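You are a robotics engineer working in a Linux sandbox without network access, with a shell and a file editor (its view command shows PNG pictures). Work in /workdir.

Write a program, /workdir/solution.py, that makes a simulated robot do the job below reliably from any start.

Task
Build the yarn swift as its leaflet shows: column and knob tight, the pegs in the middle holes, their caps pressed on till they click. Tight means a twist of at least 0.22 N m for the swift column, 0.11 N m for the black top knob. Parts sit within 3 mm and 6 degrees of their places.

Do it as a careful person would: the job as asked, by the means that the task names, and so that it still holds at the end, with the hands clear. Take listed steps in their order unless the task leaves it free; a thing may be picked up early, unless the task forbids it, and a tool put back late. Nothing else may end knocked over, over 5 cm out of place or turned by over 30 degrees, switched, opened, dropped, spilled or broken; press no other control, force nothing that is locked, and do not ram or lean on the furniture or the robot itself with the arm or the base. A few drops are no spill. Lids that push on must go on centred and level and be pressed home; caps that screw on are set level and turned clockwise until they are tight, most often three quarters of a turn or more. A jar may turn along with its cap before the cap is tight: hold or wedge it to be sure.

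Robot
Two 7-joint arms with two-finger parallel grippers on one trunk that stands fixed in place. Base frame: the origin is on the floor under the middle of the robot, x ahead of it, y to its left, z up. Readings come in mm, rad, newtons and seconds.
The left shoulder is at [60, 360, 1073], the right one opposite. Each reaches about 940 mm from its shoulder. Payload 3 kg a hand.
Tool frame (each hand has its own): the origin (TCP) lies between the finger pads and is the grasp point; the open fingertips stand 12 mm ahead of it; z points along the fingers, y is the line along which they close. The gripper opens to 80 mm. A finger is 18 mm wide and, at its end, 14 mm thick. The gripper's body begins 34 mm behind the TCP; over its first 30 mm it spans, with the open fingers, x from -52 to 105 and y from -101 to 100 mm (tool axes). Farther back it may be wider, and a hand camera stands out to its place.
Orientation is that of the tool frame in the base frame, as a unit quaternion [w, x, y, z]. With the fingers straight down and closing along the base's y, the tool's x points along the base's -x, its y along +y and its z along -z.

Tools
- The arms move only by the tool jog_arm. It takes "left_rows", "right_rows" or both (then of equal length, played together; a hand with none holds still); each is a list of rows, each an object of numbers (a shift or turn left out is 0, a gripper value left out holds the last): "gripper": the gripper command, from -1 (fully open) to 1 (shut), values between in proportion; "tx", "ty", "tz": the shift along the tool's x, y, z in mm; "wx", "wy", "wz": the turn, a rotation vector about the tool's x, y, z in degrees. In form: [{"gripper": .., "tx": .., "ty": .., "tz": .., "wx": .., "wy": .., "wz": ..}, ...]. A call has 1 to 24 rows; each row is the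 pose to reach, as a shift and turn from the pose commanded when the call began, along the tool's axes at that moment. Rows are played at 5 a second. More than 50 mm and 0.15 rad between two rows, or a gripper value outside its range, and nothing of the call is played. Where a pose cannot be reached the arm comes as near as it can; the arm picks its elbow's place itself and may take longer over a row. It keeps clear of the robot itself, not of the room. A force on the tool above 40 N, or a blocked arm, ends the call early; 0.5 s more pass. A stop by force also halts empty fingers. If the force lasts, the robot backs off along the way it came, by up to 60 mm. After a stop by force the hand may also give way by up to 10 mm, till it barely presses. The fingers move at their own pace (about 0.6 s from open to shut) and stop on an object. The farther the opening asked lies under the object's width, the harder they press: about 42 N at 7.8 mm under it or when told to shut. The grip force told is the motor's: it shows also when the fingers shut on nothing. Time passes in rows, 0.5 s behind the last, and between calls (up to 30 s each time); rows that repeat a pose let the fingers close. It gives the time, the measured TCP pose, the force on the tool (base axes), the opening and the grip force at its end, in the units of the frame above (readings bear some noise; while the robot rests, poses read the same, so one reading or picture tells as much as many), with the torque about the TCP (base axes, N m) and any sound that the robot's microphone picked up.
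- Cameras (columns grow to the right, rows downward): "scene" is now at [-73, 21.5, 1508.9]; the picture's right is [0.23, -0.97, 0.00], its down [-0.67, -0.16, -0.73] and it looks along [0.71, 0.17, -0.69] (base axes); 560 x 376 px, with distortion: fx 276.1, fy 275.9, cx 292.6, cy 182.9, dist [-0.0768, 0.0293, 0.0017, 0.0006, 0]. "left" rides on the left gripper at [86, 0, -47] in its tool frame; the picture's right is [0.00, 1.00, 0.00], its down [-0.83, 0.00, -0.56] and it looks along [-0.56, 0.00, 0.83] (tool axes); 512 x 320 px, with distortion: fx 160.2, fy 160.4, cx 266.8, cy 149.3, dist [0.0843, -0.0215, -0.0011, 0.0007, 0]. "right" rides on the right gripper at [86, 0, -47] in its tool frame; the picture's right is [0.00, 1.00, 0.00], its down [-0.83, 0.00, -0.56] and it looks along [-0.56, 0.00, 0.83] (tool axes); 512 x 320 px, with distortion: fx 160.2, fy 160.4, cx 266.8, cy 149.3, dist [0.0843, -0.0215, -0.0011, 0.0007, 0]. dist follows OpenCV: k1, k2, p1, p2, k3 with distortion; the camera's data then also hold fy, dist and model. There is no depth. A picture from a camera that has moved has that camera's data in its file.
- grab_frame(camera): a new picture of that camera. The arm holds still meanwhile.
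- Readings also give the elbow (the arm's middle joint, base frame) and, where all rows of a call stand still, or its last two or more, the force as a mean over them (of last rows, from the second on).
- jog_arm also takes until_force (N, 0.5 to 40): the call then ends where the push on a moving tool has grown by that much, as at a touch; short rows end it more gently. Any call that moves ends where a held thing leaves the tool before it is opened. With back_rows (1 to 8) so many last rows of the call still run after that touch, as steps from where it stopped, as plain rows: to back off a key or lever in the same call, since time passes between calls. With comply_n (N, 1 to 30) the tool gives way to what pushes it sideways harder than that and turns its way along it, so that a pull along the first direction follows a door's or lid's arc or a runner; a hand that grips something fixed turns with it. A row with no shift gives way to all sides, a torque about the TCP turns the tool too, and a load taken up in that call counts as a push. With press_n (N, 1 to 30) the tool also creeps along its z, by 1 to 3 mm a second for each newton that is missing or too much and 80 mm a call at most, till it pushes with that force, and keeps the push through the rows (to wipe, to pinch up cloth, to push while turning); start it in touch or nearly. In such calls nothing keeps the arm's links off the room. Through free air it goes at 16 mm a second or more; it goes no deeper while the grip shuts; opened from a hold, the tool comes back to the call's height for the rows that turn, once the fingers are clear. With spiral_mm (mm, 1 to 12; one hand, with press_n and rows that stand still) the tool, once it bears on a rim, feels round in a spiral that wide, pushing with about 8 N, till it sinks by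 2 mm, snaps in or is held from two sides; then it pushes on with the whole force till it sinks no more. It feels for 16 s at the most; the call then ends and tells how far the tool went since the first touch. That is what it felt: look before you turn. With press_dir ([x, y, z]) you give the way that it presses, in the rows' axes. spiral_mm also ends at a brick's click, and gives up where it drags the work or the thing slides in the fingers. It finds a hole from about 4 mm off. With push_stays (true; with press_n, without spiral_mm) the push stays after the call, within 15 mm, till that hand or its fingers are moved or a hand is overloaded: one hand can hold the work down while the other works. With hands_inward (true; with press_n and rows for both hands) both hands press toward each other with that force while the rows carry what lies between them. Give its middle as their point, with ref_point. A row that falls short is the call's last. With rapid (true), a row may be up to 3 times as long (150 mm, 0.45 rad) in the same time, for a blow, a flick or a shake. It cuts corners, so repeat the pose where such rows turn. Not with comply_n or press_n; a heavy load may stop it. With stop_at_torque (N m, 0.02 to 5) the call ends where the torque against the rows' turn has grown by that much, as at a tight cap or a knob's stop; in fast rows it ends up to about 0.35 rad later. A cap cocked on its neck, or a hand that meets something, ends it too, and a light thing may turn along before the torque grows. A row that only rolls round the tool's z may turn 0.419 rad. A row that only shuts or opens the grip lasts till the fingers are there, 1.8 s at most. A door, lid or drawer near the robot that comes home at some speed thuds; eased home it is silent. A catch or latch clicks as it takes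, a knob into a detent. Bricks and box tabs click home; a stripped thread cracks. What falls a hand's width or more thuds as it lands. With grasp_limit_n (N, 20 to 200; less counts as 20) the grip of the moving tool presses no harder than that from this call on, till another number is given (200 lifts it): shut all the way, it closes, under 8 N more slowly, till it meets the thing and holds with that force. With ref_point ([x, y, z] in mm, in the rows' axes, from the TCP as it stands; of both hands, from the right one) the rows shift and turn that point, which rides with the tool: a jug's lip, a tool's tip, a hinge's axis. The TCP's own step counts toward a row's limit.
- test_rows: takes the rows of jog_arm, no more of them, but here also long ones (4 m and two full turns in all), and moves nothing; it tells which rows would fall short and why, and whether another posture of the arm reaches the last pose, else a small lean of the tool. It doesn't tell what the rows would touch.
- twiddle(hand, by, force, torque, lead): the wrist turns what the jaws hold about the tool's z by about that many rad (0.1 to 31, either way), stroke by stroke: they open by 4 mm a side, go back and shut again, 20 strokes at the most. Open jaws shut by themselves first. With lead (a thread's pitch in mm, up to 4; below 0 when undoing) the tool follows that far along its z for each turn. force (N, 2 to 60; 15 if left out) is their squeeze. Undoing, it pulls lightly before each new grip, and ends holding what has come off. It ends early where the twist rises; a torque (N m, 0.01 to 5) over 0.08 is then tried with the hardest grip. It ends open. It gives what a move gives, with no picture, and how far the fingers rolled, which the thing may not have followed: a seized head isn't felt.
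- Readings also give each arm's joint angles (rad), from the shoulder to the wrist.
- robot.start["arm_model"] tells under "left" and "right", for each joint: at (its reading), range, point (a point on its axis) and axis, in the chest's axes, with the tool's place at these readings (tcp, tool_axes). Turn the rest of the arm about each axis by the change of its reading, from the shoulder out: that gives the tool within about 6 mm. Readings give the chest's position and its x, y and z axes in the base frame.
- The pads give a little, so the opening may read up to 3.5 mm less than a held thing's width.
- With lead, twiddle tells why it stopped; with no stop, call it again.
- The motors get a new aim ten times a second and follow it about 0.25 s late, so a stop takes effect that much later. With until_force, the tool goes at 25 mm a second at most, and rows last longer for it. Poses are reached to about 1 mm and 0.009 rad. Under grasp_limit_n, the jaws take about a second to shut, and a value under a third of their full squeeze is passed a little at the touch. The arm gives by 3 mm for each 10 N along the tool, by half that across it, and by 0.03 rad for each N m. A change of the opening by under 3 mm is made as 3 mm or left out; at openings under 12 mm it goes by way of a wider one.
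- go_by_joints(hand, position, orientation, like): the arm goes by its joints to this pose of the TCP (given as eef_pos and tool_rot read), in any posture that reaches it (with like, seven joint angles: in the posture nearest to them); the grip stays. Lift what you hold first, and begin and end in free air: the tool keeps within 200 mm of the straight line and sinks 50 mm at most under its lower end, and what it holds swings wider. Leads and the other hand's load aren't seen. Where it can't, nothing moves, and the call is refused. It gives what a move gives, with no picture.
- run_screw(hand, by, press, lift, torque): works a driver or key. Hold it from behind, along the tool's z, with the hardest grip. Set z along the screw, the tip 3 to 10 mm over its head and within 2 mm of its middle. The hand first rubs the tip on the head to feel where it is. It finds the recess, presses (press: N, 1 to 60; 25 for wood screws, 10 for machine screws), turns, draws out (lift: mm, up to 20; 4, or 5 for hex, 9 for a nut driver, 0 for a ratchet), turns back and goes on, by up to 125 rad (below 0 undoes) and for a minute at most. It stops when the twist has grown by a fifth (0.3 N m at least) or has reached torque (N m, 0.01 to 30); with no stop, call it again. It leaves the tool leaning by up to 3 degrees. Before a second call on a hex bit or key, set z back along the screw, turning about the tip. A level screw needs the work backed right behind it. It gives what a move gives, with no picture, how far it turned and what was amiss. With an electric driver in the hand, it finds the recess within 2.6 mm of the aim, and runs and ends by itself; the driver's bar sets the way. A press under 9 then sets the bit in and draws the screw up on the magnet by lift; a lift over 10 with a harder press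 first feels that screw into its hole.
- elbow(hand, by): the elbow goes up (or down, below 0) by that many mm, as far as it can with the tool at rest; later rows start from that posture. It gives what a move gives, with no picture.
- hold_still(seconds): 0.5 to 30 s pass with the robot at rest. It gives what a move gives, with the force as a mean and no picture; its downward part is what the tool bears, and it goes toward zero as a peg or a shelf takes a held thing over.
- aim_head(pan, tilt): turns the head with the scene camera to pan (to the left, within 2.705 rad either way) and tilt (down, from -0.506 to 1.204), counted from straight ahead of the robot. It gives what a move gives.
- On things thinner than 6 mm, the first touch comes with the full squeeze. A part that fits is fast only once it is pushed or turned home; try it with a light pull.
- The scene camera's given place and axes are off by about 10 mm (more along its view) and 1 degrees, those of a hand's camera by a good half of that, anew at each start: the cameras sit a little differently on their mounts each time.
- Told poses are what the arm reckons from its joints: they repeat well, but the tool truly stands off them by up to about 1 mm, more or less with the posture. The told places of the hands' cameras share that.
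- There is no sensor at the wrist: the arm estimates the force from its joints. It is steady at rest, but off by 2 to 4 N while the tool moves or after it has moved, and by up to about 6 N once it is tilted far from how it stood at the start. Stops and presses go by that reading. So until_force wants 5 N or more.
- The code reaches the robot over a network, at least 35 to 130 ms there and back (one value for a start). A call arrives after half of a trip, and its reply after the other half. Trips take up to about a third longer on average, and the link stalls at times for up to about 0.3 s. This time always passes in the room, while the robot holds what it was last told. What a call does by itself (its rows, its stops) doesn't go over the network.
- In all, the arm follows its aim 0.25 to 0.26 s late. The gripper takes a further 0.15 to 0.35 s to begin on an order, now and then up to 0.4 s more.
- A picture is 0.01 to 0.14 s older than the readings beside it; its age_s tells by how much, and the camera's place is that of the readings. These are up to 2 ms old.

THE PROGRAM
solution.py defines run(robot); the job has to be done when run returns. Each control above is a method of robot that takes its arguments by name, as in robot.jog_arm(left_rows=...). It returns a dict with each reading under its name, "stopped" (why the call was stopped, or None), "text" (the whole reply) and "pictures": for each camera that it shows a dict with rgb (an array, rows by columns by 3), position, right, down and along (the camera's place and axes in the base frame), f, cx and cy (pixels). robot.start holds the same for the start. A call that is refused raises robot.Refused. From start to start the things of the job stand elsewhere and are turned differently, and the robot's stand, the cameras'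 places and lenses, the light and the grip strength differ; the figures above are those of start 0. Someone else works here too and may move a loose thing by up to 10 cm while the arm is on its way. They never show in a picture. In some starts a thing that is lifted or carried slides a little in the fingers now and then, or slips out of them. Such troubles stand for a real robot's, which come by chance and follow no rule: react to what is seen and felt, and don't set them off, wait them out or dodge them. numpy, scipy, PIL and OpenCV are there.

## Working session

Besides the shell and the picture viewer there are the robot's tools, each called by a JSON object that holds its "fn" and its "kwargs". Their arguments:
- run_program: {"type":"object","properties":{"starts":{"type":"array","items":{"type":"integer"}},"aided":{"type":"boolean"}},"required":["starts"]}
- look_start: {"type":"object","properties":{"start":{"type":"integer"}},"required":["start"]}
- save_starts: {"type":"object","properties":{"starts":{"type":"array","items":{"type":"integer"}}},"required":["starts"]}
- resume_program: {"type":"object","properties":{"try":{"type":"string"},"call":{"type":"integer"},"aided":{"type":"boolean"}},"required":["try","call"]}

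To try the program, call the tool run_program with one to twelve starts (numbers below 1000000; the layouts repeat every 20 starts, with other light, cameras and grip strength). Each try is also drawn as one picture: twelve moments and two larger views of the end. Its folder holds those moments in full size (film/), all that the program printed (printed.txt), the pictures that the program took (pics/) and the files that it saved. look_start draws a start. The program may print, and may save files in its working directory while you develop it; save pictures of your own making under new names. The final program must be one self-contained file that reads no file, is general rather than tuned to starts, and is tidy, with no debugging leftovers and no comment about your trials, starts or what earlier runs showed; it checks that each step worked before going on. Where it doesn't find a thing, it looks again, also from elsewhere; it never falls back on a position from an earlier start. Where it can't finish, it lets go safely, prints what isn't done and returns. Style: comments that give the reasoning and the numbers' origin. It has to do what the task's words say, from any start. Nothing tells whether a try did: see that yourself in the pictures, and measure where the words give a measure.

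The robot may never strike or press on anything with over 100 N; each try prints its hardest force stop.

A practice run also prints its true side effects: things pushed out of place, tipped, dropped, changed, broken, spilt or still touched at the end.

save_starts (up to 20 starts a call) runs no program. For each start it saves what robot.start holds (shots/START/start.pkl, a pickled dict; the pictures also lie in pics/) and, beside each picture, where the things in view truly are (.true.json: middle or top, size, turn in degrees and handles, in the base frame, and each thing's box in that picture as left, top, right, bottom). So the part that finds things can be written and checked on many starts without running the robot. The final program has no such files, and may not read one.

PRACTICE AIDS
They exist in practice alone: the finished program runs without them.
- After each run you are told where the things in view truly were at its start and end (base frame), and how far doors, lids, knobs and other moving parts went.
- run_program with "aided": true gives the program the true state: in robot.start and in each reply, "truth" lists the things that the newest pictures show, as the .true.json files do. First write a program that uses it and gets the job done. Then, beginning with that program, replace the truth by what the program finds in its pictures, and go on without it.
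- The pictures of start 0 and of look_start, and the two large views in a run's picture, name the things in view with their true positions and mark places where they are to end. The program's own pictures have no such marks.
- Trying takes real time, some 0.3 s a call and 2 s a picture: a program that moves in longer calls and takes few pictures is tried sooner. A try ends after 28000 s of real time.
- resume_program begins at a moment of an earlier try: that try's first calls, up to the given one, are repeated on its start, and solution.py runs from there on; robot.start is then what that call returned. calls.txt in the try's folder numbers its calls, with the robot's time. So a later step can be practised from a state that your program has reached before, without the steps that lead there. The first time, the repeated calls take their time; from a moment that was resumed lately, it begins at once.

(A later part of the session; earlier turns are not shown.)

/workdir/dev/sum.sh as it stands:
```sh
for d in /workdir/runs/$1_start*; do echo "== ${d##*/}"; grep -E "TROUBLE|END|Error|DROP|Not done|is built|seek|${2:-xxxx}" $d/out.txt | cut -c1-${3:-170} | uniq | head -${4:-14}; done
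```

{"fn": "run_program", "kwargs": {"starts": [1008,1009,1011,228,232,233,234,235,236,237,238,239], "aided": true}}

```text
start 1008: the program ran to its end; ended at 2000 s after 1233 calls; force stops 3, the hardest at 40 N; side effects: none; picture: runs/067_start1008/film.png
truly, at the start (base frame, mm): studded swift foot middle [760.0, 73.0, 762.0], turned -138.0 degrees; cross foot middle [634.0, -41.0, 756.0], turned -46.0 degrees; white bearing ring middle [674.0, 153.0, 748.0], turned 137.0 degrees; brass washer middle [634.0, 190.0, 747.0], turned -159.0 degrees; pale swift arm middle [867.0, 212.0, 755.0], turned -46.0 degrees; dark swift arm middle [930.0, 266.0, 755.0], turned -34.0 degrees; skein peg middle [503.0, -9.0, 791.0], turned -130.0 degrees; skein peg middle [535.0, -36.0, 791.0], turned -130.0 degrees; skein peg middle [568.0, -63.0, 791.0], turned -130.0 degrees; skein peg middle [600.0, -90.0, 791.0], turned -130.0 degrees; swift column middle [717.0, -261.0, 785.0], turned -154.0 degrees; black top knob middle [542.0, -167.0, 757.0], turned 67.0 degrees; green peg cap middle [582.0, 104.0, 754.0], turned 91.0 degrees; green peg cap middle [430.0, -3.0, 754.0], turned -164.0 degrees; green peg cap middle [754.0, -21.0, 754.0], turned -10.0 degrees; green peg cap middle [660.0, -165.0, 754.0], turned 19.0 degrees
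truly, at the end (base frame, mm): studded swift foot middle [687.0, 115.0, 762.0], turned -32.0 degrees; cross foot middle [686.0, 115.0, 756.0], turned -122.0 degrees; brass washer middle [687.0, 115.0, 835.0], turned 106.0 degrees; pale swift arm middle [686.0, 116.0, 823.0], turned -29.0 degrees; dark swift arm middle [687.0, 116.0, 823.0], turned -119.0 degrees; skein peg middle [630.0, 15.0, 861.0], turned -165.0 degrees; skein peg middle [586.0, 171.0, 861.0], turned -151.0 degrees; skein peg middle [743.0, 216.0, 861.0], turned -166.0 degrees; skein peg middle [787.0, 60.0, 861.0], turned -101.0 degrees; swift column middle [687.0, 115.0, 807.0], turned 56.0 degrees; black top knob middle [687.0, 115.0, 851.0], turned 113.0 degrees; green peg cap middle [743.0, 216.0, 902.0], turned 61.0 degrees; green peg cap middle [787.0, 60.0, 902.0], turned -100.0 degrees; green peg cap middle [630.0, 15.0, 902.0], turned -1.0 degrees; green peg cap middle [586.0, 171.0, 902.0], turned 171.0 degrees

start 1009: the program ran to its end; ended at 1213 s after 833 calls; force stops 0; side effects: none; picture: runs/067_start1009/film.png
truly, at the start (base frame, mm): studded swift foot middle [647.0, 127.0, 762.0], turned 37.0 degrees; cross foot middle [738.0, -89.0, 756.0], turned -2.0 degrees; white bearing ring middle [825.0, 112.0, 748.0], turned 162.0 degrees; brass washer middle [817.0, 185.0, 747.0], turned -150.0 degrees; pale swift arm middle [710.0, 252.0, 755.0], turned 0.0 degrees; dark swift arm middle [704.0, 322.0, 755.0], turned -9.0 degrees; skein peg middle [613.0, -185.0, 791.0], turned -75.0 degrees; skein peg middle [654.0, -174.0, 791.0], turned -75.0 degrees; skein peg middle [694.0, -163.0, 791.0], turned -75.0 degrees; skein peg middle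 [735.0, -152.0, 791.0], turned -75.0 degrees; swift column middle [747.0, -7.0, 785.0], turned -81.0 degrees; black top knob middle [812.0, -151.0, 757.0], turned 70.0 degrees; green peg cap middle [595.0, -37.0, 754.0], turned -15.0 degrees; green peg cap middle [653.0, -239.0, 754.0], turned 83.0 degrees; green peg cap middle [929.0, -205.0, 754.0], turned 96.0 degrees; green peg cap middle [858.0, -229.0, 754.0], turned -119.0 degrees
truly, at the end (base frame, mm): studded swift foot middle [649.0, 42.0, 762.0], turned -166.0 degrees; cross foot middle [648.0, 42.0, 756.0], turned -76.0 degrees; brass washer middle [648.0, 42.0, 835.0], turned 119.0 degrees; pale swift arm middle [648.0, 42.0, 823.0], turned 15.0 degrees; dark swift arm middle [648.0, 42.0, 823.0], turned -75.0 degrees; skein peg middle [759.0, 72.0, 861.0], turned 32.0 degrees; skein peg middle [619.0, 153.0, 861.0], turned -8.0 degrees; skein peg middle [537.0, 12.0, 861.0], turned -119.0 degrees; skein peg middle [677.0, -69.0, 861.0], turned -60.0 degrees; swift column middle [649.0, 42.0, 807.0], turned 34.0 degrees; black top knob middle [649.0, 42.0, 851.0], turned -111.0 degrees; green peg cap middle [759.0, 72.0, 902.0], turned 27.0 degrees; green peg cap middle [619.0, 153.0, 902.0], turned 135.0 degrees; green peg cap middle [677.0, -69.0, 902.0], turned 153.0 degrees; green peg cap middle [537.0, 12.0, 902.0], turned -175.0 degrees; blue tension roller middle [540.0, 529.0, 757.0], turned -90.0 degrees

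start 1011: the program ran to its end; ended at 1763 s after 1122 calls; force stops 0; side effects: none; picture: runs/067_start1011/film.png
truly, at the start (base frame, mm): studded swift foot middle [646.0, 179.0, 762.0], turned -122.0 degrees; cross foot middle [611.0, -28.0, 756.0], turned -47.0 degrees; white bearing ring middle [786.0, 57.0, 748.0], turned -150.0 degrees; brass washer middle [765.0, -2.0, 747.0], turned -57.0 degrees; pale swift arm middle [846.0, 211.0, 755.0], turned -48.0 degrees; dark swift arm middle [911.0, 268.0, 755.0], turned -53.0 degrees; skein peg middle [503.0, -1.0, 791.0], turned -137.0 degrees; skein peg middle [532.0, -31.0, 791.0], turned -137.0 degrees; skein peg middle [561.0, -62.0, 791.0], turned -137.0 degrees; skein peg middle [589.0, -93.0, 791.0], turned -137.0 degrees; swift column middle [725.0, -275.0, 785.0], turned 138.0 degrees; black top knob middle [667.0, -232.0, 757.0], turned -127.0 degrees; green peg cap middle [443.0, -48.0, 754.0], turned 149.0 degrees; green peg cap middle [483.0, -108.0, 754.0], turned -108.0 degrees; green peg cap middle [693.0, 64.0, 754.0], turned -157.0 degrees; green peg cap middle [567.0, -170.0, 754.0], turned -128.0 degrees
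truly, at the end (base frame, mm): studded swift foot middle [666.0, 113.0, 762.0], turned -3.0 degrees; cross foot middle [665.0, 113.0, 756.0], turned -93.0 degrees; brass washer middle [666.0, 113.0, 835.0], turned 43.0 degrees; pale swift arm middle [665.0, 113.0, 823.0], turned -2.0 degrees; dark swift arm middle [665.0, 113.0, 823.0], turned -94.0 degrees; skein peg middle [658.0, -2.0, 861.0], turned -167.0 degrees; skein peg middle [551.0, 117.0, 861.0], turned -135.0 degrees; skein peg middle [673.0, 228.0, 861.0], turned -172.0 degrees; skein peg middle [780.0, 109.0, 861.0], turned -137.0 degrees; swift column middle [666.0, 113.0, 807.0], turned -82.0 degrees; black top knob middle [666.0, 113.0, 851.0], turned 107.0 degrees; green peg cap middle [551.0, 117.0, 902.0], turned 174.0 degrees; green peg cap middle [673.0, 228.0, 902.0], turned -145.0 degrees; green peg cap middle [658.0, -2.0, 902.0], turned -155.0 degrees; green peg cap middle [780.0, 109.0, 902.0], turned -110.0 degrees

start 228: the program ran to its end; ended at 637 s after 335 calls; force stops 0; side effects: none; picture: runs/067_start228/film.png
truly, at the start (base frame, mm): studded swift foot middle [760.0, 73.0, 762.0], turned -138.0 degrees; cross foot middle [634.0, -41.0, 756.0], turned -46.0 degrees; white bearing ring middle [674.0, 153.0, 748.0], turned 137.0 degrees; brass washer middle [634.0, 190.0, 747.0], turned -159.0 degrees; pale swift arm middle [867.0, 212.0, 755.0], turned -46.0 degrees; dark swift arm middle [930.0, 266.0, 755.0], turned -34.0 degrees; skein peg middle [503.0, -9.0, 791.0], turned -130.0 degrees; skein peg middle [535.0, -36.0, 791.0], turned -130.0 degrees; skein peg middle [568.0, -63.0, 791.0], turned -130.0 degrees; skein peg middle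 [600.0, -90.0, 791.0], turned -130.0 degrees; swift column middle [717.0, -261.0, 785.0], turned -154.0 degrees; black top knob middle [542.0, -167.0, 757.0], turned 67.0 degrees; green peg cap middle [582.0, 104.0, 754.0], turned 91.0 degrees; green peg cap middle [430.0, -3.0, 754.0], turned -164.0 degrees; green peg cap middle [754.0, -21.0, 754.0], turned -10.0 degrees; green peg cap middle [660.0, -165.0, 754.0], turned 19.0 degrees
truly, at the end (base frame, mm): studded swift foot middle [640.0, 76.0, 762.0], turned -75.0 degrees; cross foot middle [640.0, 76.0, 756.0], turned -165.0 degrees; white bearing ring middle [674.0, 153.0, 748.0], turned 137.0 degrees; brass washer middle [743.0, 186.0, 747.0], turned -160.0 degrees; pale swift arm middle [771.0, 44.0, 755.0], turned 59.0 degrees; dark swift arm middle [828.0, 242.0, 755.0], turned -5.0 degrees; skein peg middle [503.0, -9.0, 791.0], turned -130.0 degrees; skein peg middle [535.0, -36.0, 791.0], turned -130.0 degrees; skein peg middle [568.0, -63.0, 791.0], turned -130.0 degrees; skein peg middle [600.0, -90.0, 791.0], turned -130.0 degrees; swift column middle [681.0, -304.0, 762.0], turned 12.0 degrees; black top knob middle [542.0, -167.0, 757.0], turned 67.0 degrees; green peg cap middle [459.0, -70.0, 754.0], turned 91.0 degrees; green peg cap middle [430.0, -3.0, 754.0], turned -164.0 degrees; green peg cap middle [600.0, -184.0, 754.0], turned -12.0 degrees; green peg cap middle [660.0, -165.0, 754.0], turned 19.0 degrees

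start 232: the program ran to its end; ended at 1193 s after 808 calls; force stops 0; side effects: none; picture: runs/067_start232/film.png
truly, at the start (base frame, mm): studded swift foot middle [687.0, 10.0, 762.0], turned -99.0 degrees; cross foot middle [660.0, -149.0, 756.0], turned -2.0 degrees; white bearing ring middle [565.0, 24.0, 748.0], turned 41.0 degrees; brass washer middle [747.0, 319.0, 747.0], turned 146.0 degrees; pale swift arm middle [714.0, 199.0, 755.0], turned 6.0 degrees; dark swift arm middle [706.0, 264.0, 755.0], turned 2.0 degrees; skein peg middle [582.0, -207.0, 791.0], turned -90.0 degrees; skein peg middle [624.0, -207.0, 791.0], turned -90.0 degrees; skein peg middle [666.0, -207.0, 791.0], turned -90.0 degrees; skein peg middle [708.0, -207.0, 791.0], turned -90.0 degrees; swift column middle [718.0, -282.0, 785.0], turned -78.0 degrees; black top knob middle [761.0, -82.0, 757.0], turned -76.0 degrees; green peg cap middle [554.0, -277.0, 754.0], turned -9.0 degrees; green peg cap middle [615.0, -264.0, 754.0], turned -74.0 degrees; green peg cap middle [845.0, -85.0, 754.0], turned 19.0 degrees; green peg cap middle [846.0, -227.0, 754.0], turned -161.0 degrees
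truly, at the end (base frame, mm): studded swift foot middle [685.0, 39.0, 762.0], turned -124.0 degrees; cross foot middle [685.0, 39.0, 756.0], turned 146.0 degrees; brass washer middle [685.0, 39.0, 835.0], turned -6.0 degrees; pale swift arm middle [685.0, 39.0, 823.0], turned -123.0 degrees; dark swift arm middle [685.0, 39.0, 823.0], turned -31.0 degrees; skein peg middle [783.0, -20.0, 861.0], turned 14.0 degrees; skein peg middle [747.0, 135.0, 861.0], turned -60.0 degrees; skein peg middle [623.0, -58.0, 861.0], turned -60.0 degrees; skein peg middle [586.0, 98.0, 861.0], turned 33.0 degrees; swift column middle [685.0, 39.0, 807.0], turned 73.0 degrees; black top knob middle [685.0, 39.0, 851.0], turned 72.0 degrees; green peg cap middle [586.0, 98.0, 902.0], turned 79.0 degrees; green peg cap middle [623.0, -58.0, 902.0], turned -77.0 degrees; green peg cap middle [747.0, 135.0, 902.0], turned -86.0 degrees; green peg cap middle [783.0, -20.0, 902.0], turned -25.0 degrees; blue tension roller middle [540.0, 479.0, 757.0], turned -90.0 degrees

start 233: the program ran to its end; ended at 1134 s after 774 calls; force stops 0; side effects: none; picture: runs/067_start233/film.png
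truly, at the start (base frame, mm): studded swift foot middle [670.0, 110.0, 762.0], turned -176.0 degrees; cross foot middle [744.0, 30.0, 756.0], turned -5.0 degrees; white bearing ring middle [712.0, 185.0, 748.0], turned 65.0 degrees; brass washer middle [605.0, -40.0, 747.0], turned 70.0 degrees; pale swift arm middle [699.0, 266.0, 755.0], turned 1.0 degrees; dark swift arm middle [712.0, 328.0, 755.0], turned -2.0 degrees; skein peg middle [597.0, -139.0, 791.0], turned -69.0 degrees; skein peg middle [637.0, -123.0, 791.0], turned -69.0 degrees; skein peg middle [676.0, -108.0, 791.0], turned -69.0 degrees; skein peg middle [715.0, -93.0, 791.0], turned -69.0 degrees; swift column middle [794.0, -42.0, 785.0], turned 145.0 degrees; black top knob middle [780.0, -129.0, 757.0], turned -111.0 degrees; green peg cap middle [533.0, -14.0, 754.0], turned 5.0 degrees; green peg cap middle [673.0, -197.0, 754.0], turned -114.0 degrees; green peg cap middle [895.0, -225.0, 754.0], turned -136.0 degrees; green peg cap middle [842.0, -184.0, 754.0], turned 115.0 degrees
truly, at the end (base frame, mm): studded swift foot middle [650.0, 109.0, 762.0], turned -167.0 degrees; cross foot middle [650.0, 109.0, 756.0], turned -77.0 degrees; brass washer middle [651.0, 109.0, 835.0], turned 50.0 degrees; pale swift arm middle [650.0, 109.0, 823.0], turned 13.0 degrees; dark swift arm middle [650.0, 109.0, 823.0], turned -77.0 degrees; skein peg middle [677.0, -2.0, 861.0], turned -123.0 degrees; skein peg middle [538.0, 82.0, 861.0], turned 75.0 degrees; skein peg middle [625.0, 221.0, 861.0], turned -31.0 degrees; skein peg middle [762.0, 136.0, 861.0], turned 66.0 degrees; swift column middle [650.0, 109.0, 807.0], turned 3.0 degrees; black top knob middle [650.0, 109.0, 851.0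], turned -10.0 degrees; green peg cap middle [762.0, 136.0, 902.0], turned -33.0 degrees; green peg cap middle [538.0, 82.0, 902.0], turned -160.0 degrees; green peg cap middle [677.0, -2.0, 902.0], turned 178.0 degrees; green peg cap middle [625.0, 221.0, 902.0], turned 104.0 degrees; blue tension roller middle [540.0, 529.0, 757.0], turned -90.0 degrees

start 234: the program ran to its end; ended at 1340 s after 872 calls; force stops 1, the hardest at 40 N; side effects: none; picture: runs/067_start234/film.png
truly, at the start (base frame, mm): studded swift foot middle [740.0, 38.0, 762.0], turned 159.0 degrees; cross foot middle [563.0, 99.0, 756.0], turned 96.0 degrees; white bearing ring middle [784.0, 264.0, 748.0], turned 57.0 degrees; brass washer middle [590.0, 260.0, 747.0], turned 78.0 degrees; pale swift arm middle [707.0, 343.0, 755.0], turned 1.0 degrees; dark swift arm middle [799.0, 437.0, 755.0], turned -175.0 degrees; skein peg middle [582.0, -57.0, 791.0], turned -90.0 degrees; skein peg middle [624.0, -57.0, 791.0], turned -90.0 degrees; skein peg middle [666.0, -57.0, 791.0], turned -90.0 degrees; skein peg middle [708.0, -57.0, 791.0], turned -90.0 degrees; swift column middle [818.0, 134.0, 785.0], turned -105.0 degrees; black top knob middle [729.0, -135.0, 757.0], turned 91.0 degrees; green peg cap middle [569.0, -120.0, 754.0], turned 160.0 degrees; green peg cap middle [640.0, -139.0, 754.0], turned 4.0 degrees; green peg cap middle [843.0, -108.0, 754.0], turned 130.0 degrees; green peg cap middle [777.0, -88.0, 754.0], turned 61.0 degrees
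truly, at the end (base frame, mm): studded swift foot middle [701.0, 126.0, 762.0], turned 57.0 degrees; cross foot middle [700.0, 126.0, 756.0], turned 148.0 degrees; brass washer middle [700.0, 126.0, 835.0], turned 119.0 degrees; pale swift arm middle [700.0, 126.0, 823.0], turned -123.0 degrees; dark swift arm middle [700.0, 126.0, 823.0], turned 145.0 degrees; skein peg middle [795.0, 61.0, 861.0], turned -147.0 degrees; skein peg middle [638.0, 29.0, 861.0], turned -79.0 degrees; skein peg middle [606.0, 192.0, 861.0], turned -98.0 degrees; skein peg middle [764.0, 223.0, 861.0], turned -20.0 degrees; swift column middle [701.0, 126.0, 807.0], turned -50.0 degrees; black top knob middle [701.0, 126.0, 851.0], turned -149.0 degrees; green peg cap middle [638.0, 29.0, 902.0], turned 110.0 degrees; green peg cap middle [764.0, 223.0, 902.0], turned -28.0 degrees; green peg cap middle [795.0, 61.0, 902.0], turned 156.0 degrees; green peg cap middle [606.0, 192.0, 902.0], turned 144.0 degrees; black end cap middle [548.0, 573.0, 751.0], turned -90.0 degrees

start 235: the program ran to its end; ended at 1974 s after 1152 calls; force stops 0; side effects: none; picture: runs/067_start235/film.png
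truly, at the start (base frame, mm): studded swift foot middle [709.0, 37.0, 762.0], turned 2.0 degrees; cross foot middle [666.0, -102.0, 756.0], turned -2.0 degrees; white bearing ring middle [640.0, 115.0, 748.0], turned -145.0 degrees; brass washer middle [727.0, 174.0, 747.0], turned -138.0 degrees; pale swift arm middle [690.0, 227.0, 755.0], turned 3.0 degrees; dark swift arm middle [693.0, 326.0, 755.0], turned 7.0 degrees; skein peg middle [577.0, -161.0, 791.0], turned -90.0 degrees; skein peg middle [619.0, -161.0, 791.0], turned -90.0 degrees; skein peg middle [661.0, -161.0, 791.0], turned -90.0 degrees; skein peg middle [703.0, -161.0, 791.0], turned -90.0 degrees; swift column middle [830.0, -125.0, 785.0], turned -118.0 degrees; black top knob middle [787.0, -32.0, 757.0], turned -39.0 degrees; green peg cap middle [573.0, -238.0, 754.0], turned 30.0 degrees; green peg cap middle [633.0, -220.0, 754.0], turned -116.0 degrees; green peg cap middle [835.0, -202.0, 754.0], turned 55.0 degrees; green peg cap middle [821.0, -252.0, 754.0], turned -121.0 degrees
truly, at the end (base frame, mm): studded swift foot middle [696.0, -15.0, 762.0], turned -48.0 degrees; cross foot middle [695.0, -15.0, 756.0], turned 42.0 degrees; brass washer middle [695.0, -15.0, 835.0], turned -153.0 degrees; pale swift arm middle [695.0, -15.0, 823.0], turned -46.0 degrees; dark swift arm middle [695.0, -15.0, 823.0], turned -136.0 degrees; skein peg middle [615.0, 68.0, 861.0], turned 149.0 degrees; skein peg middle [613.0, -95.0, 861.0], turned 179.0 degrees; skein peg middle [778.0, 65.0, 861.0], turned -31.0 degrees; skein peg middle [775.0, -97.0, 861.0], turned 30.0 degrees; swift column middle [696.0, -15.0, 807.0], turned 36.0 degrees; black top knob middle [696.0, -15.0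, 851.0], turned 155.0 degrees; green peg cap middle [778.0, 65.0, 902.0], turned 30.0 degrees; green peg cap middle [775.0, -97.0, 902.0], turned -74.0 degrees; green peg cap middle [613.0, -95.0, 902.0], turned 25.0 degrees; green peg cap middle [615.0, 68.0, 902.0], turned -74.0 degrees; blue tension roller middle [540.0, 529.0, 757.0], turned -90.0 degrees

start 236: the program ran to its end; ended at 1316 s after 873 calls; force stops 0; side effects: none; picture: runs/067_start236/film.png
truly, at the start (base frame, mm): studded swift foot middle [782.0, 66.0, 762.0], turned 110.0 degrees; cross foot middle [734.0, -96.0, 756.0], turned -3.0 degrees; white bearing ring middle [646.0, 135.0, 748.0], turned -92.0 degrees; brass washer middle [626.0, 70.0, 747.0], turned -140.0 degrees; pale swift arm middle [700.0, 260.0, 755.0], turned 1.0 degrees; dark swift arm middle [722.0, 319.0, 755.0], turned -3.0 degrees; skein peg middle [595.0, -165.0, 791.0], turned -89.0 degrees; skein peg middle [637.0, -164.0, 791.0], turned -89.0 degrees; skein peg middle [679.0, -163.0, 791.0], turned -89.0 degrees; skein peg middle [721.0, -162.0, 791.0], turned -89.0 degrees; swift column middle [780.0, -180.0, 785.0], turned -125.0 degrees; black top knob middle [851.0, -158.0, 757.0], turned 86.0 degrees; green peg cap middle [570.0, 34.0, 754.0], turned 0.0 degrees; green peg cap middle [640.0, -212.0, 754.0], turned -95.0 degrees; green peg cap middle [718.0, -222.0, 754.0], turned -31.0 degrees; green peg cap middle [903.0, -198.0, 754.0], turned 144.0 degrees
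truly, at the end (base frame, mm): studded swift foot middle [668.0, 26.0, 762.0], turned 43.0 degrees; cross foot middle [667.0, 26.0, 756.0], turned 133.0 degrees; brass washer middle [668.0, 26.0, 835.0], turned -140.0 degrees; pale swift arm middle [668.0, 26.0, 823.0], turned -136.0 degrees; dark swift arm middle [668.0, 26.0, 823.0], turned -45.0 degrees; skein peg middle [750.0, 105.0, 861.0], turned -121.0 degrees; skein peg middle [587.0, 107.0, 861.0], turned 12.0 degrees; skein peg middle [585.0, -55.0, 861.0], turned -64.0 degrees; skein peg middle [748.0, -56.0, 861.0], turned 0.0 degrees; swift column middle [668.0, 26.0, 807.0], turned 18.0 degrees; black top knob middle [668.0, 26.0, 851.0], turned -98.0 degrees; green peg cap middle [750.0, 105.0, 902.0], turned -61.0 degrees; green peg cap middle [585.0, -55.0, 902.0], turned -128.0 degrees; green peg cap middle [587.0, 107.0, 902.0], turned 43.0 degrees; green peg cap middle [748.0, -56.0, 902.0], turned -159.0 degrees; blue tension roller middle [540.0, 529.0, 757.0], turned -90.0 degrees

start 237: the program ran to its end; ended at 1205 s after 847 calls; force stops 0; side effects: none; picture: runs/067_start237/film.png
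truly, at the start (base frame, mm): studded swift foot middle [707.0, 197.0, 762.0], turned -84.0 degrees; cross foot middle [746.0, 2.0, 756.0], turned -2.0 degrees; white bearing ring middle [617.0, 265.0, 748.0], turned -137.0 degrees; brass washer middle [593.0, 163.0, 747.0], turned -119.0 degrees; pale swift arm middle [715.0, 350.0, 755.0], turned 0.0 degrees; dark swift arm middle [697.0, 438.0, 755.0], turned -3.0 degrees; skein peg middle [602.0, -59.0, 791.0], turned -89.0 degrees; skein peg middle [644.0, -58.0, 791.0], turned -89.0 degrees; skein peg middle [686.0, -57.0, 791.0], turned -89.0 degrees; skein peg middle [728.0, -57.0, 791.0], turned -89.0 degrees; swift column middle [823.0, 94.0, 785.0], turned 46.0 degrees; black top knob middle [908.0, -109.0, 757.0], turned -25.0 degrees; green peg cap middle [567.0, 43.0, 754.0], turned -74.0 degrees; green peg cap middle [703.0, -135.0, 754.0], turned -88.0 degrees; green peg cap middle [771.0, 279.0, 754.0], turned -137.0 degrees; green peg cap middle [844.0, -131.0, 754.0], turned 154.0 degrees
truly, at the end (base frame, mm): studded swift foot middle [699.0, 184.0, 762.0], turned -17.0 degrees; cross foot middle [699.0, 184.0, 756.0], turned -106.0 degrees; brass washer middle [699.0, 183.0, 835.0], turned -136.0 degrees; pale swift arm middle [699.0, 183.0, 823.0], turned -16.0 degrees; dark swift arm middle [699.0, 183.0, 823.0], turned -105.0 degrees; skein peg middle [588.0, 215.0, 861.0], turned -92.0 degrees; skein peg middle [669.0, 72.0, 861.0], turned -179.0 degrees; skein peg middle [810.0, 152.0, 861.0], turned -76.0 degrees; skein peg middle [730.0, 294.0, 861.0], turned -121.0 degrees; swift column middle [699.0, 184.0, 807.0], turned 177.0 degrees; black top knob middle [699.0, 184.0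, 851.0], turned 95.0 degrees; green peg cap middle [810.0, 152.0, 902.0], turned -89.0 degrees; green peg cap middle [588.0, 215.0, 902.0], turned 17.0 degrees; green peg cap middle [730.0, 294.0, 902.0], turned 155.0 degrees; green peg cap middle [669.0, 72.0, 902.0], turned 174.0 degrees; black end cap middle [548.0, 573.0, 751.0], turned -90.0 degrees

start 238: the program ran to its end; ended at 1216 s after 810 calls; force stops 0; side effects: none; picture: runs/067_start238/film.png
truly, at the start (base frame, mm): studded swift foot middle [654.0, 139.0, 762.0], turned 124.0 degrees; cross foot middle [709.0, -37.0, 756.0], turned -11.0 degrees; white bearing ring middle [818.0, 212.0, 748.0], turned 150.0 degrees; brass washer middle [522.0, 193.0, 747.0], turned 45.0 degrees; pale swift arm middle [692.0, 311.0, 755.0], turned 1.0 degrees; dark swift arm middle [703.0, 381.0, 755.0], turned -6.0 degrees; skein peg middle [583.0, -115.0, 791.0], turned -88.0 degrees; skein peg middle [625.0, -113.0, 791.0], turned -88.0 degrees; skein peg middle [667.0, -112.0, 791.0], turned -88.0 degrees; skein peg middle [709.0, -110.0, 791.0], turned -88.0 degrees; swift column middle [929.0, -133.0, 785.0], turned -164.0 degrees; black top knob middle [771.0, 86.0, 757.0], turned -176.0 degrees; green peg cap middle [530.0, 24.0, 754.0], turned 171.0 degrees; green peg cap middle [662.0, -182.0, 754.0], turned -76.0 degrees; green peg cap middle [818.0, -173.0, 754.0], turned -44.0 degrees; green peg cap middle [743.0, -198.0, 754.0], turned 33.0 degrees
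truly, at the end (base frame, mm): studded swift foot middle [651.0, 138.0, 762.0], turned -168.0 degrees; cross foot middle [651.0, 137.0, 756.0], turned -78.0 degrees; brass washer middle [651.0, 137.0, 835.0], turned 72.0 degrees; pale swift arm middle [651.0, 137.0, 823.0], turned 14.0 degrees; dark swift arm middle [651.0, 137.0, 823.0], turned -77.0 degrees; skein peg middle [763.0, 164.0, 861.0], turned -49.0 degrees; skein peg middle [626.0, 250.0, 861.0], turned -145.0 degrees; skein peg middle [539.0, 110.0, 861.0], turned -49.0 degrees; skein peg middle [677.0, 25.0, 861.0], turned -46.0 degrees; swift column middle [651.0, 138.0, 807.0], turned -22.0 degrees; black top knob middle [651.0, 138.0, 851.0], turned 47.0 degrees; green peg cap middle [763.0, 164.0, 902.0], turned 123.0 degrees; green peg cap middle [539.0, 110.0, 902.0], turned -125.0 degrees; green peg cap middle [626.0, 250.0, 902.0], turned -119.0 degrees; green peg cap middle [677.0, 25.0, 902.0], turned 76.0 degrees; black end cap middle [548.0, 523.0, 751.0], turned -90.0 degrees

start 239: the program ran to its end; ended at 1135 s after 785 calls; force stops 0; side effects: none; picture: runs/067_start239/film.png
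truly, at the start (base frame, mm): studded swift foot middle [581.0, 241.0, 762.0], turned -80.0 degrees; cross foot middle [600.0, 80.0, 756.0], turned -1.0 degrees; white bearing ring middle [687.0, 142.0, 748.0], turned 165.0 degrees; brass washer middle [509.0, 293.0, 747.0], turned 59.0 degrees; pale swift arm middle [613.0, 399.0, 755.0], turned 3.0 degrees; dark swift arm middle [716.0, 488.0, 755.0], turned -8.0 degrees; skein peg middle [528.0, -16.0, 791.0], turned -86.0 degrees; skein peg middle [570.0, -13.0, 791.0], turned -86.0 degrees; skein peg middle [612.0, -9.0, 791.0], turned -86.0 degrees; skein peg middle [654.0, -6.0, 791.0], turned -86.0 degrees; swift column middle [855.0, -49.0, 785.0], turned -2.0 degrees; black top knob middle [788.0, -68.0, 757.0], turned -92.0 degrees; green peg cap middle [448.0, 220.0, 754.0], turned -57.0 degrees; green peg cap middle [563.0, -82.0, 754.0], turned -55.0 degrees; green peg cap middle [727.0, 13.0, 754.0], turned -152.0 degrees; green peg cap middle [731.0, -35.0, 754.0], turned -100.0 degrees
truly, at the end (base frame, mm): studded swift foot middle [557.0, 214.0, 762.0], turned -33.0 degrees; cross foot middle [556.0, 214.0, 756.0], turned -122.0 degrees; brass washer middle [556.0, 214.0, 835.0], turned 101.0 degrees; pale swift arm middle [556.0, 214.0, 823.0], turned -31.0 degrees; dark swift arm middle [556.0, 214.0, 823.0], turned -122.0 degrees; skein peg middle [617.0, 311.0, 861.0], turned -138.0 degrees; skein peg middle [655.0, 154.0, 861.0], turned -137.0 degrees; skein peg middle [495.0, 116.0, 861.0], turned -156.0 degrees; skein peg middle [458.0, 273.0, 861.0], turned -71.0 degrees; swift column middle [557.0, 214.0, 807.0], turned -134.0 degrees; black top knob middle [557.0, 214.0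, 851.0], turned 87.0 degrees; green peg cap middle [617.0, 311.0, 902.0], turned -75.0 degrees; green peg cap middle [655.0, 154.0, 902.0], turned -28.0 degrees; green peg cap middle [495.0, 116.0, 902.0], turned 71.0 degrees; green peg cap middle [458.0, 273.0, 902.0], turned -169.0 degrees; geared spindle middle [525.0, 600.0, 794.0], turned -90.0 degrees
```

```bash
cd /workdir; bash dev/sum.sh 067 'stock|prepared' 200 16
```

```text
== 067_start1008
prepared cpu 930 17 things; site [135.0 420.0 165.0]
#66 TROUBLE Trouble("the pale arm doesn't show where it should be") @ ['make', 'carry', 'take', 'grasp', 'look_round']
   #93 seek pale arm -> ('pale  d[0.8 -0.1 0.0] y0.3', '[198.3 537.8 10.0]', '', False, '0.67*0.90/685')
   #93 stock; missing [] | tilted: []
#152 TROUBLE Trouble('the left hand was stopped: stopped in row 12: the held thing left the tool; ') @ ['make', 'mount', 'set_down', 'go', 'move']
   #179 seek studded foot -> ('studd d[0.3 0.3 0.0] y-0.1', '[145.4 414.7 11.0]', '', False, '0.65*0.71/587')
   #179 stock; missing [] | tilted: []
#226 TROUBLE Trouble('no hand can get the cross foot to its seat') @ ['next_move']
   #241 stock; missing [] | tilted: []
prepared cpu 1298 17 things; site [135.0 340.0 15.0]
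#247 TROUBLE Trouble("the white ring doesn't show where it should be") @ ['make', 'carry', 'take', 'grasp', 'refit']
   #273 seek white ring -> ('white d[0.3 0.5 0.0]', '[166.0 264.2 3.0]', '', False, '0.75*0.94/184')
   #273 stock; missing [] | tilted: []
#318 TROUBLE Trouble("the green cap doesn't show where it should be") @ ['make', 'carry', 'refit']
   #342 seek green cap -> ('green d[0.1 0.8 0.0]', '[283.0 292.6 9.0]', '', False, '0.42*0.96/180')
   #342 stock; missing [] | tilted: []
== 067_start1009
prepared cpu 62 17 things; site [135.0 320.0 15.0]
The yarn swift is built.
END #833 t=1213 cpu 136 mem 238
== 067_start1011
prepared cpu 150 17 things; site [120.0 320.0 45.0]
#249 TROUBLE Trouble("the cross foot doesn't go flush") @ ['finish', 'lap_home']
   #277 seek cross foot -> ('cross d[-1.2 1.0 -3.5] y0.4 t0/8', '[119.6 319.5 11.5]', '', True, '0.21*0.59/313')
   #277 stock; missing [] | tilted: [('cross foot', [658.0, 112.0, 763.0], 8)]
#456 TROUBLE Trouble('the left hand was stopped: stopped in row 5: the held thing left the tool; ') @ ['make', 'mount', 'insert', 'line_up', 'go', 'move']
   #484 seek pale arm -> ('pale  d[0.2 0.6 3.1] y-0.2 t0/2', '[148.5 446.8 13.1]', 'fallen', False, '0.70*0.89/682')
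   #496 seek brass washer -> ('brass d[0.1 -0.3 0.0]', '[89.0 469.4 2.0]', '', False, '0.74*0.57/59')
   #507 seek green cap -> ('green d[0.1 0.1 0.0]', '[37.8 546.0 9.0]', '', False, '0.68*0.86/179')
   #507 stock; missing [] | tilted: []
#534 TROUBLE Trouble('the left hand was stopped: stopped in row 3: the held thing left the tool; ') @ ['make', 'carry', 'set_down', 'go', 'move']
   #561 seek pale arm -> ('pale  d[-0.5 -0.1 3.1] y-0.2 t0/1', '[150.7 453.6 13.1]', 'fallen', False, '0.68*0.89/682')
   #575 seek brass washer -> False
   #596 seek brass washer -> ('brass d[0.7 -1.6 0.0]', '[90.3 468.9 2.0]', '', False, '0.59*0.43/27')
   #596 stock; missing [] | tilted: []
   #636 seek pale arm -> ('pale  d[-0.0 -0.5 0.0] y-0.4', '[190.2 469.9 10.0]', '', False, '0.75*0.90/697')
   #636 stock; missing [] | tilted: []
== 067_start228
prepared cpu 137 17 things; site [135.0 280.0 150.0]
#54 TROUBLE Trouble('the right hand was stopped: stopped in row 6: the held thing left the tool; ') @ ['make', 'carry', 'set_down', 'go', 'move']
   #82 seek column -> ('colum d[0.4 0.6 23.9] t90/90', '[433.0 42.2 16.9]', 'fallen', False, '0.56*0.79/398')
   #82 stock; missing [] | tilted: [('swift column', [681.0, -304.0, 762.0], 90)]
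#268 TROUBLE Trouble('no hand can get the column to its seat') @ ['next_move']
   #284 stock; missing [] | tilted: [('swift column', [681.0, -304.0, 762.0], 90)]
#284 TROUBLE Trouble('no hand can get the column to its seat') @ ['next_move']
   #300 stock; missing [] | tilted: [('swift column', [681.0, -304.0, 762.0], 90)]
#300 TROUBLE Trouble('no hand can get the column to its seat') @ ['next_move']
   #316 stock; missing [] | tilted: [('swift column', [681.0, -304.0, 762.0], 90)]
#316 TROUBLE Trouble('no hand can get the column to its seat') @ ['next_move']
   #332 stock; missing [] | tilted: [('swift column', [681.0, -304.0, 762.0], 90)]
#332 TROUBLE Trouble('no hand can get the column to its seat') @ ['next_move']
Not done: the column isn't on; the white ring isn't on; the pale arm isn't on; the dark arm isn't on; the brass washer isn't on; the black knob isn't on; the peg isn't on; the peg isn't on; the peg is
END #335 t=637 cpu 235 mem 242
== 067_start232
prepared cpu 109 17 things; site [165.0 360.0 60.0]
The yarn swift is built.
END #808 t=1193 cpu 192 mem 239
== 067_start233
prepared cpu 63 17 things; site [135.0 380.0 15.0]
The yarn swift is built.
END #774 t=1134 cpu 145 mem 242
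== 067_start234
prepared cpu 51 17 things; site [180.0 300.0 60.0]
#208 TROUBLE Trouble("the cross foot doesn't go flush") @ ['finish', 'lap_home']
   #224 stock; missing [] | tilted: []
#399 TROUBLE Trouble('the fingers closed to 31 mm on the pale arm') @ ['make', 'mount', 'take', 'grasp']
   #415 stock; missing [] | tilted: []
#514 TROUBLE Trouble('there is no room to turn the black knob') @ ['finish', 'screw_home', 'wind_back', 'sweep']
   #529 stock; missing [] | tilted: []
The yarn swift is built.
END #872 t=1340 cpu 131 mem 240
== 067_start235
prepared cpu 79 17 things; site [180.0 260.0 135.0]
#66 TROUBLE Trouble("the dark arm doesn't show where it should be") @ ['make', 'drag', 'grasp', 'refit']
   #95 seek dark arm -> ('dark  d[-0.2 -0.0 0.0] y-0.2', '[241.3 555.8 10.0]', '', False, '0.78*0.86/622')
   #95 stock; missing [] | tilted: []
#118 TROUBLE Trouble('the left hand was stopped: stopped in row 13: the held thing left the tool; ') @ ['make', 'carry', 'set_down', 'go', 'move']
   #145 seek dark arm -> ('dark  d[-0.7 0.1 0.0] y0.5', '[251.8 587.0 10.0]', '', False, '0.74*0.83/630')
   #145 stock; missing [] | tilted: []
#161 TROUBLE Trouble('no hand can get the studded foot to its seat') @ ['next_move']
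   #177 stock; missing [] | tilted: []
#217 TROUBLE Trouble('the left hand was stopped: stopped in row 2: the held thing left the tool; ') @ ['make', 'mount', 'set_down', 'go', 'move']
#219 TROUBLE Trouble('the studded foot slipped out of the fingers') @ ['free_hand', 'set_down', 'look_at_load', 'check_load']
   #246 seek studded foot -> False
   #257 seek white ring -> False
   #283 seek studded foot -> False
   #293 seek white ring -> ('white d[0.0 0.7 0.0]', '[125.4 390.7 3.0]', '', False, '0.55*0.49/192')
   #318 seek studded foot -> ('studd d[-17.5 -0.0 39.5] y-0.3 t180/142', '[176.9 365.9 19.5]', 'fallen', False, '0.59*0.52/324')
== 067_start236
prepared cpu 78 17 things; site [150.0 300.0 45.0]
The yarn swift is built.
END #873 t=1316 cpu 159 mem 239
== 067_start237
prepared cpu 89 17 things; site [180.0 360.0 165.0]
The yarn swift is built.
END #847 t=1205 cpu 169 mem 240
== 067_start238
prepared cpu 57 17 things; site [135.0 360.0 15.0]
The yarn swift is built.
END #810 t=1216 cpu 136 mem 242
== 067_start239
prepared cpu 53 17 things; site [135.0 340.0 150.0]
The yarn swift is built.
END #785 t=1135 cpu 123 mem 243
```

```bash
cd /workdir; grep -h "let_go" runs/067_start*/out.txt | cut -c1-100 | awk '{print $3,$4,$5,$6,$7,$8,$9}' | paste - - - - 
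```

```text
0.17 0.30 0.34 0.17 0.29 0.36 0.18	0.57 0.51 0.50 capT 0  	0.59 0.46 0.43 capT 0  	0.48 0.46 0.43 capT 0  
0.29 0.16 0.19 capT 0  	0.66 0.53 0.55 capT 0  	0.29 0.24 0.27 capT 0  	0.49 0.48 0.48 capT 0  
0.53 0.48 0.43 capT 0  	0.87 0.37 0.38 capT 0  	0.56 0.72 0.40 0.76 0.50 0.55 capT	0.85 0.53 0.54 capT 0  
0.29 0.22 0.23 capT 0  	0.52 0.39 0.35 capT 0  	0.45 0.33 0.39 capT 0  	0.58 0.49 0.52 capT 0  
0.89 0.55 0.57 capT 0  	0.83 0.52 0.50 capT 0  	0.97 0.54 0.54 capT 0  	0.85 0.51 0.58 capT 0  
0.47 0.32 0.31 capT 0  	0.86 0.57 0.52 capT 0  	0.92 0.53 0.57 capT 0  	0.89 0.59 0.51 capT 0  
0.21 0.13 0.05 capT 0  	0.77 0.46 0.46 capT 0  	0.66 0.46 0.50 capT 0  	0.44 0.22 0.17 capT 0  
0.54 0.35 0.37 capT 0  	0.87 0.52 0.54 capT 0  	0.55 0.29 0.36 capT 0  	0.63 0.48 0.51 capT 0  
0.77 0.55 0.52 capT 0  	0.67 0.48 0.45 capT 0  	0.51 0.47 0.52 0.51 0.52 0.51 0.51	0.96 0.55 0.58 capT 0  
0.78 0.58 0.52 capT 0  	0.44 0.34 0.29 capT 0  	0.75 0.57 0.51 capT 0  	0.63 0.46 0.55 capT 0  
0.90 0.56 0.53 capT 0  	0.66 0.52 0.54 capT 0  	0.86 0.49 0.50 capT 0  	0.93 0.47 0.50 capT 0  
0.89 0.44 0.49 capT 0  			
```

```bash
cd /workdir; head -30 runs/067_start228/out.txt | cut -c1-200; grep -n "LEAFLET_X\|LEAFLET_Y" src/a_head.py src/b_parts.py; cat src/h_room.py
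```

```text
prepared cpu 137 17 things; site [135.0 280.0 150.0]
#41 t=81 r carry column t43 426,97>350,70
   refit colum d[-0.5 0.9 0.0] 0.56*0.64/161
   refit colum d[-0.3 1.0 0.0] 0.52*0.76/173
   load colum d[-0.9 0.6 0.1] in hand [37.9 0.3 44.1] 0.65*0.74/149
     !#54 stopped in row 6: the held thing left the tool; the commanded pose is now the ['stopped in row 6: the held '] z 122 op 0.0
#54 TROUBLE Trouble('the right hand was stopped: stopped in row 6: the held thing left the tool; ') @ ['make', 'carry', 'set_down', 'go', 'move']
Trouble: the right hand was stopped: stopped in row 6: the held thing left the tool; .
     glide z 199.9 lag -0.1 F[0.9 2.4 -0.6] op 10.0 
   #82 seek column -> ('colum d[0.4 0.6 23.9] t90/90', '[433.0 42.2 16.9]', 'fallen', False, '0.56*0.79/398')
   #82 stock; missing [] | tilted: [('swift column', [681.0, -304.0, 762.0], 90)]
#82 t=192 l drag pale arm t0 198,537>169,509
   refit pale  d[0.1 0.1 0.0] y0.4 0.77*0.96/141
   refit pale  d[-0.1 0.3 0.0] y0.4 0.75*0.86/200
   refit pale  d[0.3 -0.5 0.0] y0.3 0.76*0.97/164
#96 t=226 l carry brass washer t0 50,356>130,430
   refit brass d[0.9 -0.7 0.0] 0.63*0.82/38
   refit brass d[1.1 -0.8 0.0] 0.66*0.75/64
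   load brass d[0.6 -0.6 -0.0] in hand [3.6 0.2 12.4] 0.72*0.65/50
   load brass d[0.4 -0.5 0.3] in hand [3.8 0.3 12.4] 0.80*0.79/50
     glide z 13.3 lag 0.6 F[-3.0 1.5 -1.3] op 21.8 
   refit brass d[0.0 -0.5 0.0] 0.72*0.86/61
#114 t=253 r carry green cap t0 283,291>290,70
   refit green d[-0.5 -0.2 0.0] 0.50*0.88/37
   refit green d[-0.4 0.7 0.0] 0.56*0.88/65
   load green d[-1.0 1.1 -0.0] in hand [0.0 -0.1 12.9] 0.62*0.84/44
   load green d[-0.6 0.4 -0.2] in hand [-0.2 -0.0 15.6] 0.67*0.79/45
     glide z 16.3 lag 0.4 F[-0.8 1.2 -0.6] op 22.2 
   refit green d[-0.3 0.9 0.0] 0.58*0.93/61
#133 t=286 l carry green cap t0 74,259>110,49
src/a_head.py:27:LEAFLET_X, LEAFLET_Y = 371.0, (139.0, 561.0)    # the foot of the leaflet, which leans back


# ---------------------------------------------------------------------------- keeping clear

# Points on the gripper in the tool's frame: palm, its far corners, the plug on one side, and
# the camera with its bracket on the other.  The wrist and forearm are taken as balls.
BODY_POINTS = np.vstack([box_points((-21, -7, 7, 21), np.linspace(-101, 101, 17), (-34,)),
                         box_points((-24, 24), np.linspace(-101, 101, 13), (-70, -105)),
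                         box_points((-30, 30), (60, 93), (-145,)),
                         box_points((-53, -38), (-16, 0, 16), (-45, -77)),
                         box_points((36, 52), (-12, 0, 12), (-55,)),
                         box_points((66, 80, 95, 110), (-15, 0, 15), (-31, -68))])
FINGER_GAP, BODY_GAP, BALL = 1.5, 5.0, 53.0    # the least that is kept; a ball's radius is 50
# The next table holds another kit.  Its nearest tall parts (x, y, radius; up to 115 high) and its
# leaflet, measured in the bench's frame:
NEXT_KIT = ((107, 727, 20), (197, 714, 20), (278, 724, 13))
NEXT_LEAFLET = pose((306, 946, 0), rot((0, 7 * DEG, 0)))
CELL, MAP_X, MAP_Y, DEEP = 2.5, (-250.0, 600.0), (-350.0, 950.0), -80.0


@functools.lru_cache
def finger_points(opening):
    half = opening / 2
    one = np.vstack([box_points((-9, -3, 3, 9), (half, half + 7, half + 14), (12,)),
                     box_points((-10, 0, 10), (half, half + 16), (0, -8)),
                     box_points((-11, 0, 11), (half + 22,), (-16,)),
                     box_points((-11, 0, 11), (half + 27,), (-26,))])
    return np.vstack([one, one * (1, -1, 1)])


class Bench:
    """The bench with what stands fixed round it, as height maps for fingers, body and balls:
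    each obstacle is widened by the gap to be kept, plus a margin."""

    def __init__(self, frame, leaflet, margin):
        self.frame, self.leaflet, self.margin = frame, leaflet, margin
        grid = plane_grid(np.eye(4), MAP_X, MAP_Y, CELL)
        x, y = grid[..., 0], grid[..., 1]
        self.maps = np.zeros((3, *x.shape), np.float32)
        for height, gap in zip(self.maps, np.add((FINGER_GAP, BODY_GAP, BALL), 2 * margin)):
            height[y > TABLE_WIDTH + 20 - gap] = 30
            height[y > TABLE_WIDTH + 85 - gap] = 70
            for post_x, post_y, radius in NEXT_KIT:
                height[np.hypot(x - post_x, y - post_y) < radius + gap] = 120
            for sheet in (inv(frame) @ leaflet.pose, NEXT_LEAFLET):
                local = apply(inv(flat(*sheet[:2, 3], yaw_of(sheet), 0)), grid)
                beside = np.maximum(np.abs(local[..., 1]) - LEAFLET.size[1] / 2, 0)
                back = local[..., 0] + 2 + np.sqrt(np.maximum(gap ** 2 - beside ** 2, 0))
                face = np.minimum(back / math.tan(max(tilt_of(sheet) - DEG, DEG)), 310)
                np.maximum(height, face * (beside < gap), out=height)
            height[x > TABLE_DEPTH + 5 - gap] = 2000    # the wall
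        # The gripper's body may hang down in front of the bench.
        self.maps[1][(x < -BODY_GAP - 2 * margin) & (self.maps[1] == 0)] = DEEP
        self.maps[2] += BALL

    def tight(self):
        return Bench(self.frame, self.leaflet, 0.0)


@functools.lru_cache(maxsize=200)
def relief(kind, pose_bytes, margin):
    """The three height maps of a part at a pose in the bench's frame, and the window of the
    bench's maps that they belong in."""
    pieces, m = [], np.frombuffer(pose_bytes).reshape(4, 4)
    for low, high, is_round in kind.shape.solids:
        corners = apply(m, box_points(*zip(low, high)))
        upright = is_round and tilt_of(m) < 0.2
        outline = corners.mean(0, keepdims=True) if upright else corners
        pieces.append((corners[:, 2].max(), (outline[:, :2] - (MAP_X[0], MAP_Y[0])) / CELL,
                       upright * (high[0] - low[0]) / 2 + margin))
    spread, pad = np.vstack([outline for _, outline, _ in pieces]), (BALL + margin + 20) / CELL
    size = np.diff([MAP_X, MAP_Y])[:, 0] / CELL
    first = np.clip(spread.min(0) - pad, 0, size - 1).astype(int)
    last = np.clip(spread.max(0) + pad, 1, size).astype(int)
    maps = np.full((3, *(last - first)), DEEP, np.float32)
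    # A ball's underside is followed in steps.
    rings = (0, 18, 30, 39, 46, 50, BALL)
    ball = [(outer, math.sqrt(BALL ** 2 - inner ** 2)) for inner, outer in zip(rings, rings[1:])]
    for height, steps in zip(maps, ([(FINGER_GAP, 0)], [(BODY_GAP, 0)], ball)):
        grown = [(top + up, outline, (radius + gap) / CELL)
                 for top, outline, radius in pieces for gap, up in steps]
        for top, outline, radius in sorted(grown, key=lambda piece: piece[0]):
            cells = ((outline - first)[:, ::-1] * 16).astype(np.int32)
            if len(cells) == 1:
                cv2.circle(height, cells[0].tolist(), int(radius * 16), top, -1, shift=4)
            else:
                hull = cv2.convexHull(cells)
                cv2.fillConvexPoly(height, hull, top, shift=4)
                cv2.polylines(height, [hull], True, top, max(round(2 * radius), 1), shift=4)
    return maps, (slice(None), *map(slice, first, last))


class Room:
    """The bench with some things on it.  Nothing is taken to overhang, so whatever is clear at
    a pose is also clear all the way up from it."""

    def __init__(self, bench, things, berth=0.0):
        self.bench, self.things = bench, things
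        self.into, self.maps = inv(bench.frame), bench.maps.copy()
        for thing in things:
            maps, window = relief(thing.kind, (self.into @ thing.pose).tobytes(),
                                  bench.margin + berth)
            np.maximum(self.maps[window], maps, out=self.maps[window])

    def headroom(self, points, layer):
        """Least height of each row of points (in the bench's frame) over what is under them."""
        height = self.maps[layer]
        i, j = ((points[..., k] * (1 / CELL) + (0.5 - low / CELL)).astype(np.int32).clip(0, n - 1)
                for k, low, n in zip((0, 1), (MAP_X[0], MAP_Y[0]), height.shape))
        return (points[..., 2] - height.take(i * height.shape[1] + j)).min(-1)

    def riding(self, poses, points, layer):
        """The same for points that ride on each of some poses."""
        m = (self.into @ poses)[:, :3].astype(np.float32)
        spread = m.reshape(-1, 4) @ np.vstack([points.T, np.ones(len(points))]).astype(np.float32)
        return self.headroom(spread.reshape(-1, 3, len(points)).transpose(0, 2, 1), layer)

    def clear(self, hand, poses, opening, slack=4.0, above=0.0, load=None):
        """Which tool poses a hand can take with that much room left under it and under the
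        points of its load."""
        arm = hand.posture(poses)
        good = arm.possible(slack)
        # The wrist's housing and the forearm's bridge stand out to the arm's left.
        back = unit(arm.elbow - arm.wrist)
        balls = [arm.wrist + a * arm.wrist_axis + b * back
                 for a, b in ((-10, 0), (30, 0), (75, 0), (60, 80), (60, 160), (0, 260))]
        balls += [poses[:, :3, 3] - z * poses[:, :3, 2] for z in (160, 210, 260)]
        good &= self.headroom(apply(self.into, np.stack(balls, 1)), 2) > above
        for points, layer, least in ((finger_points(opening), 0, above),
                                     (BODY_POINTS, 1, above + 5), (load, 1, above)):
            if points is not None and good.any():
                good[good] = self.riding(poses[good], points, layer) > least
        return good

    def usable(self, hand, poses, opening, slack=4.0):
        """Which poses are clear and also fit to be planned."""
        good = self.clear(hand, poses, opening, slack)
        good[good] = hand.suits(poses[good])
        return good

    def best(self, hand, poses, opening, cost=0.0):
        """The usable pose among a round of turns that is farthest from blocked ones, or None."""
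        good = self.usable(hand, poses, opening)
        if not good.any():
            return None
        cost = cost + cramped(good, 2) + 0.2 * np.abs(hand.posture(poses).roll)
        return poses[np.argmin(np.where(good, cost, np.inf))]

    def route(self, hand, goal, opening):
        """Corners of a way for the hand: up, across as low as is clear, and down.  The arm strays
        a little at speed, so whatever stands within 20 mm of the way is passed over.  If the
        leaflet or the arm's reach forbids a straight way, it bends toward the front of the
        bench; so it does, without the margin, to get into a tight corner."""
        start, load = hand.aim, hand.load_points()
        levels = max(min(start[2, 3], goal[2, 3]), TABLE_Z + 50) + np.arange(0, 330, 22)
        front = -self.bench.frame[:3, 0]
        for bench, backs in ((self.bench, (0, 50, 100, 160, 240)), (self.bench.tight, (100, 50))):
            room = Room(bench, self.things, 20.0)
            for back, level in itertools.product(backs, levels):
                ends = [drawn_in(hand, raised(m, max(level - m[2, 3], 0))) for m in (start, goal)]
                bends = [shifted(m, back * front) for m in ends]
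                for used in (bends, bends[:1], bends[1:]) if back else [[]]:
                    corners = [ends[0], *used, ends[1]]
                    way = [m for leg in zip(corners, corners[1:])
                           for m in hand.between(*leg, 12, 0.07)]
                    if room.clear(hand, np.array(ends[:1] + way), opening, 2.0, 18.0, load).all():
                        return corners + [goal]
        raise Trouble(f"no clear way for the {hand.name} hand")


def cramped(good, span):
    """For each pose of a round of turns, how near the blocked ones are."""
    return sum(~np.roll(good, k, -1) / abs(k) for k in range(-span, span + 1) if k)


def drawn_in(hand, m, slack=5.0):
    """The pose, pulled toward the shoulder as far as it takes to reach it."""
    for _ in range(3):
        short = max(slack - hand.posture(m).slack, 0)
        m = shifted(m, -1.05 * short * heading(hand.bearing(m[:3, 3])))
    return m
```

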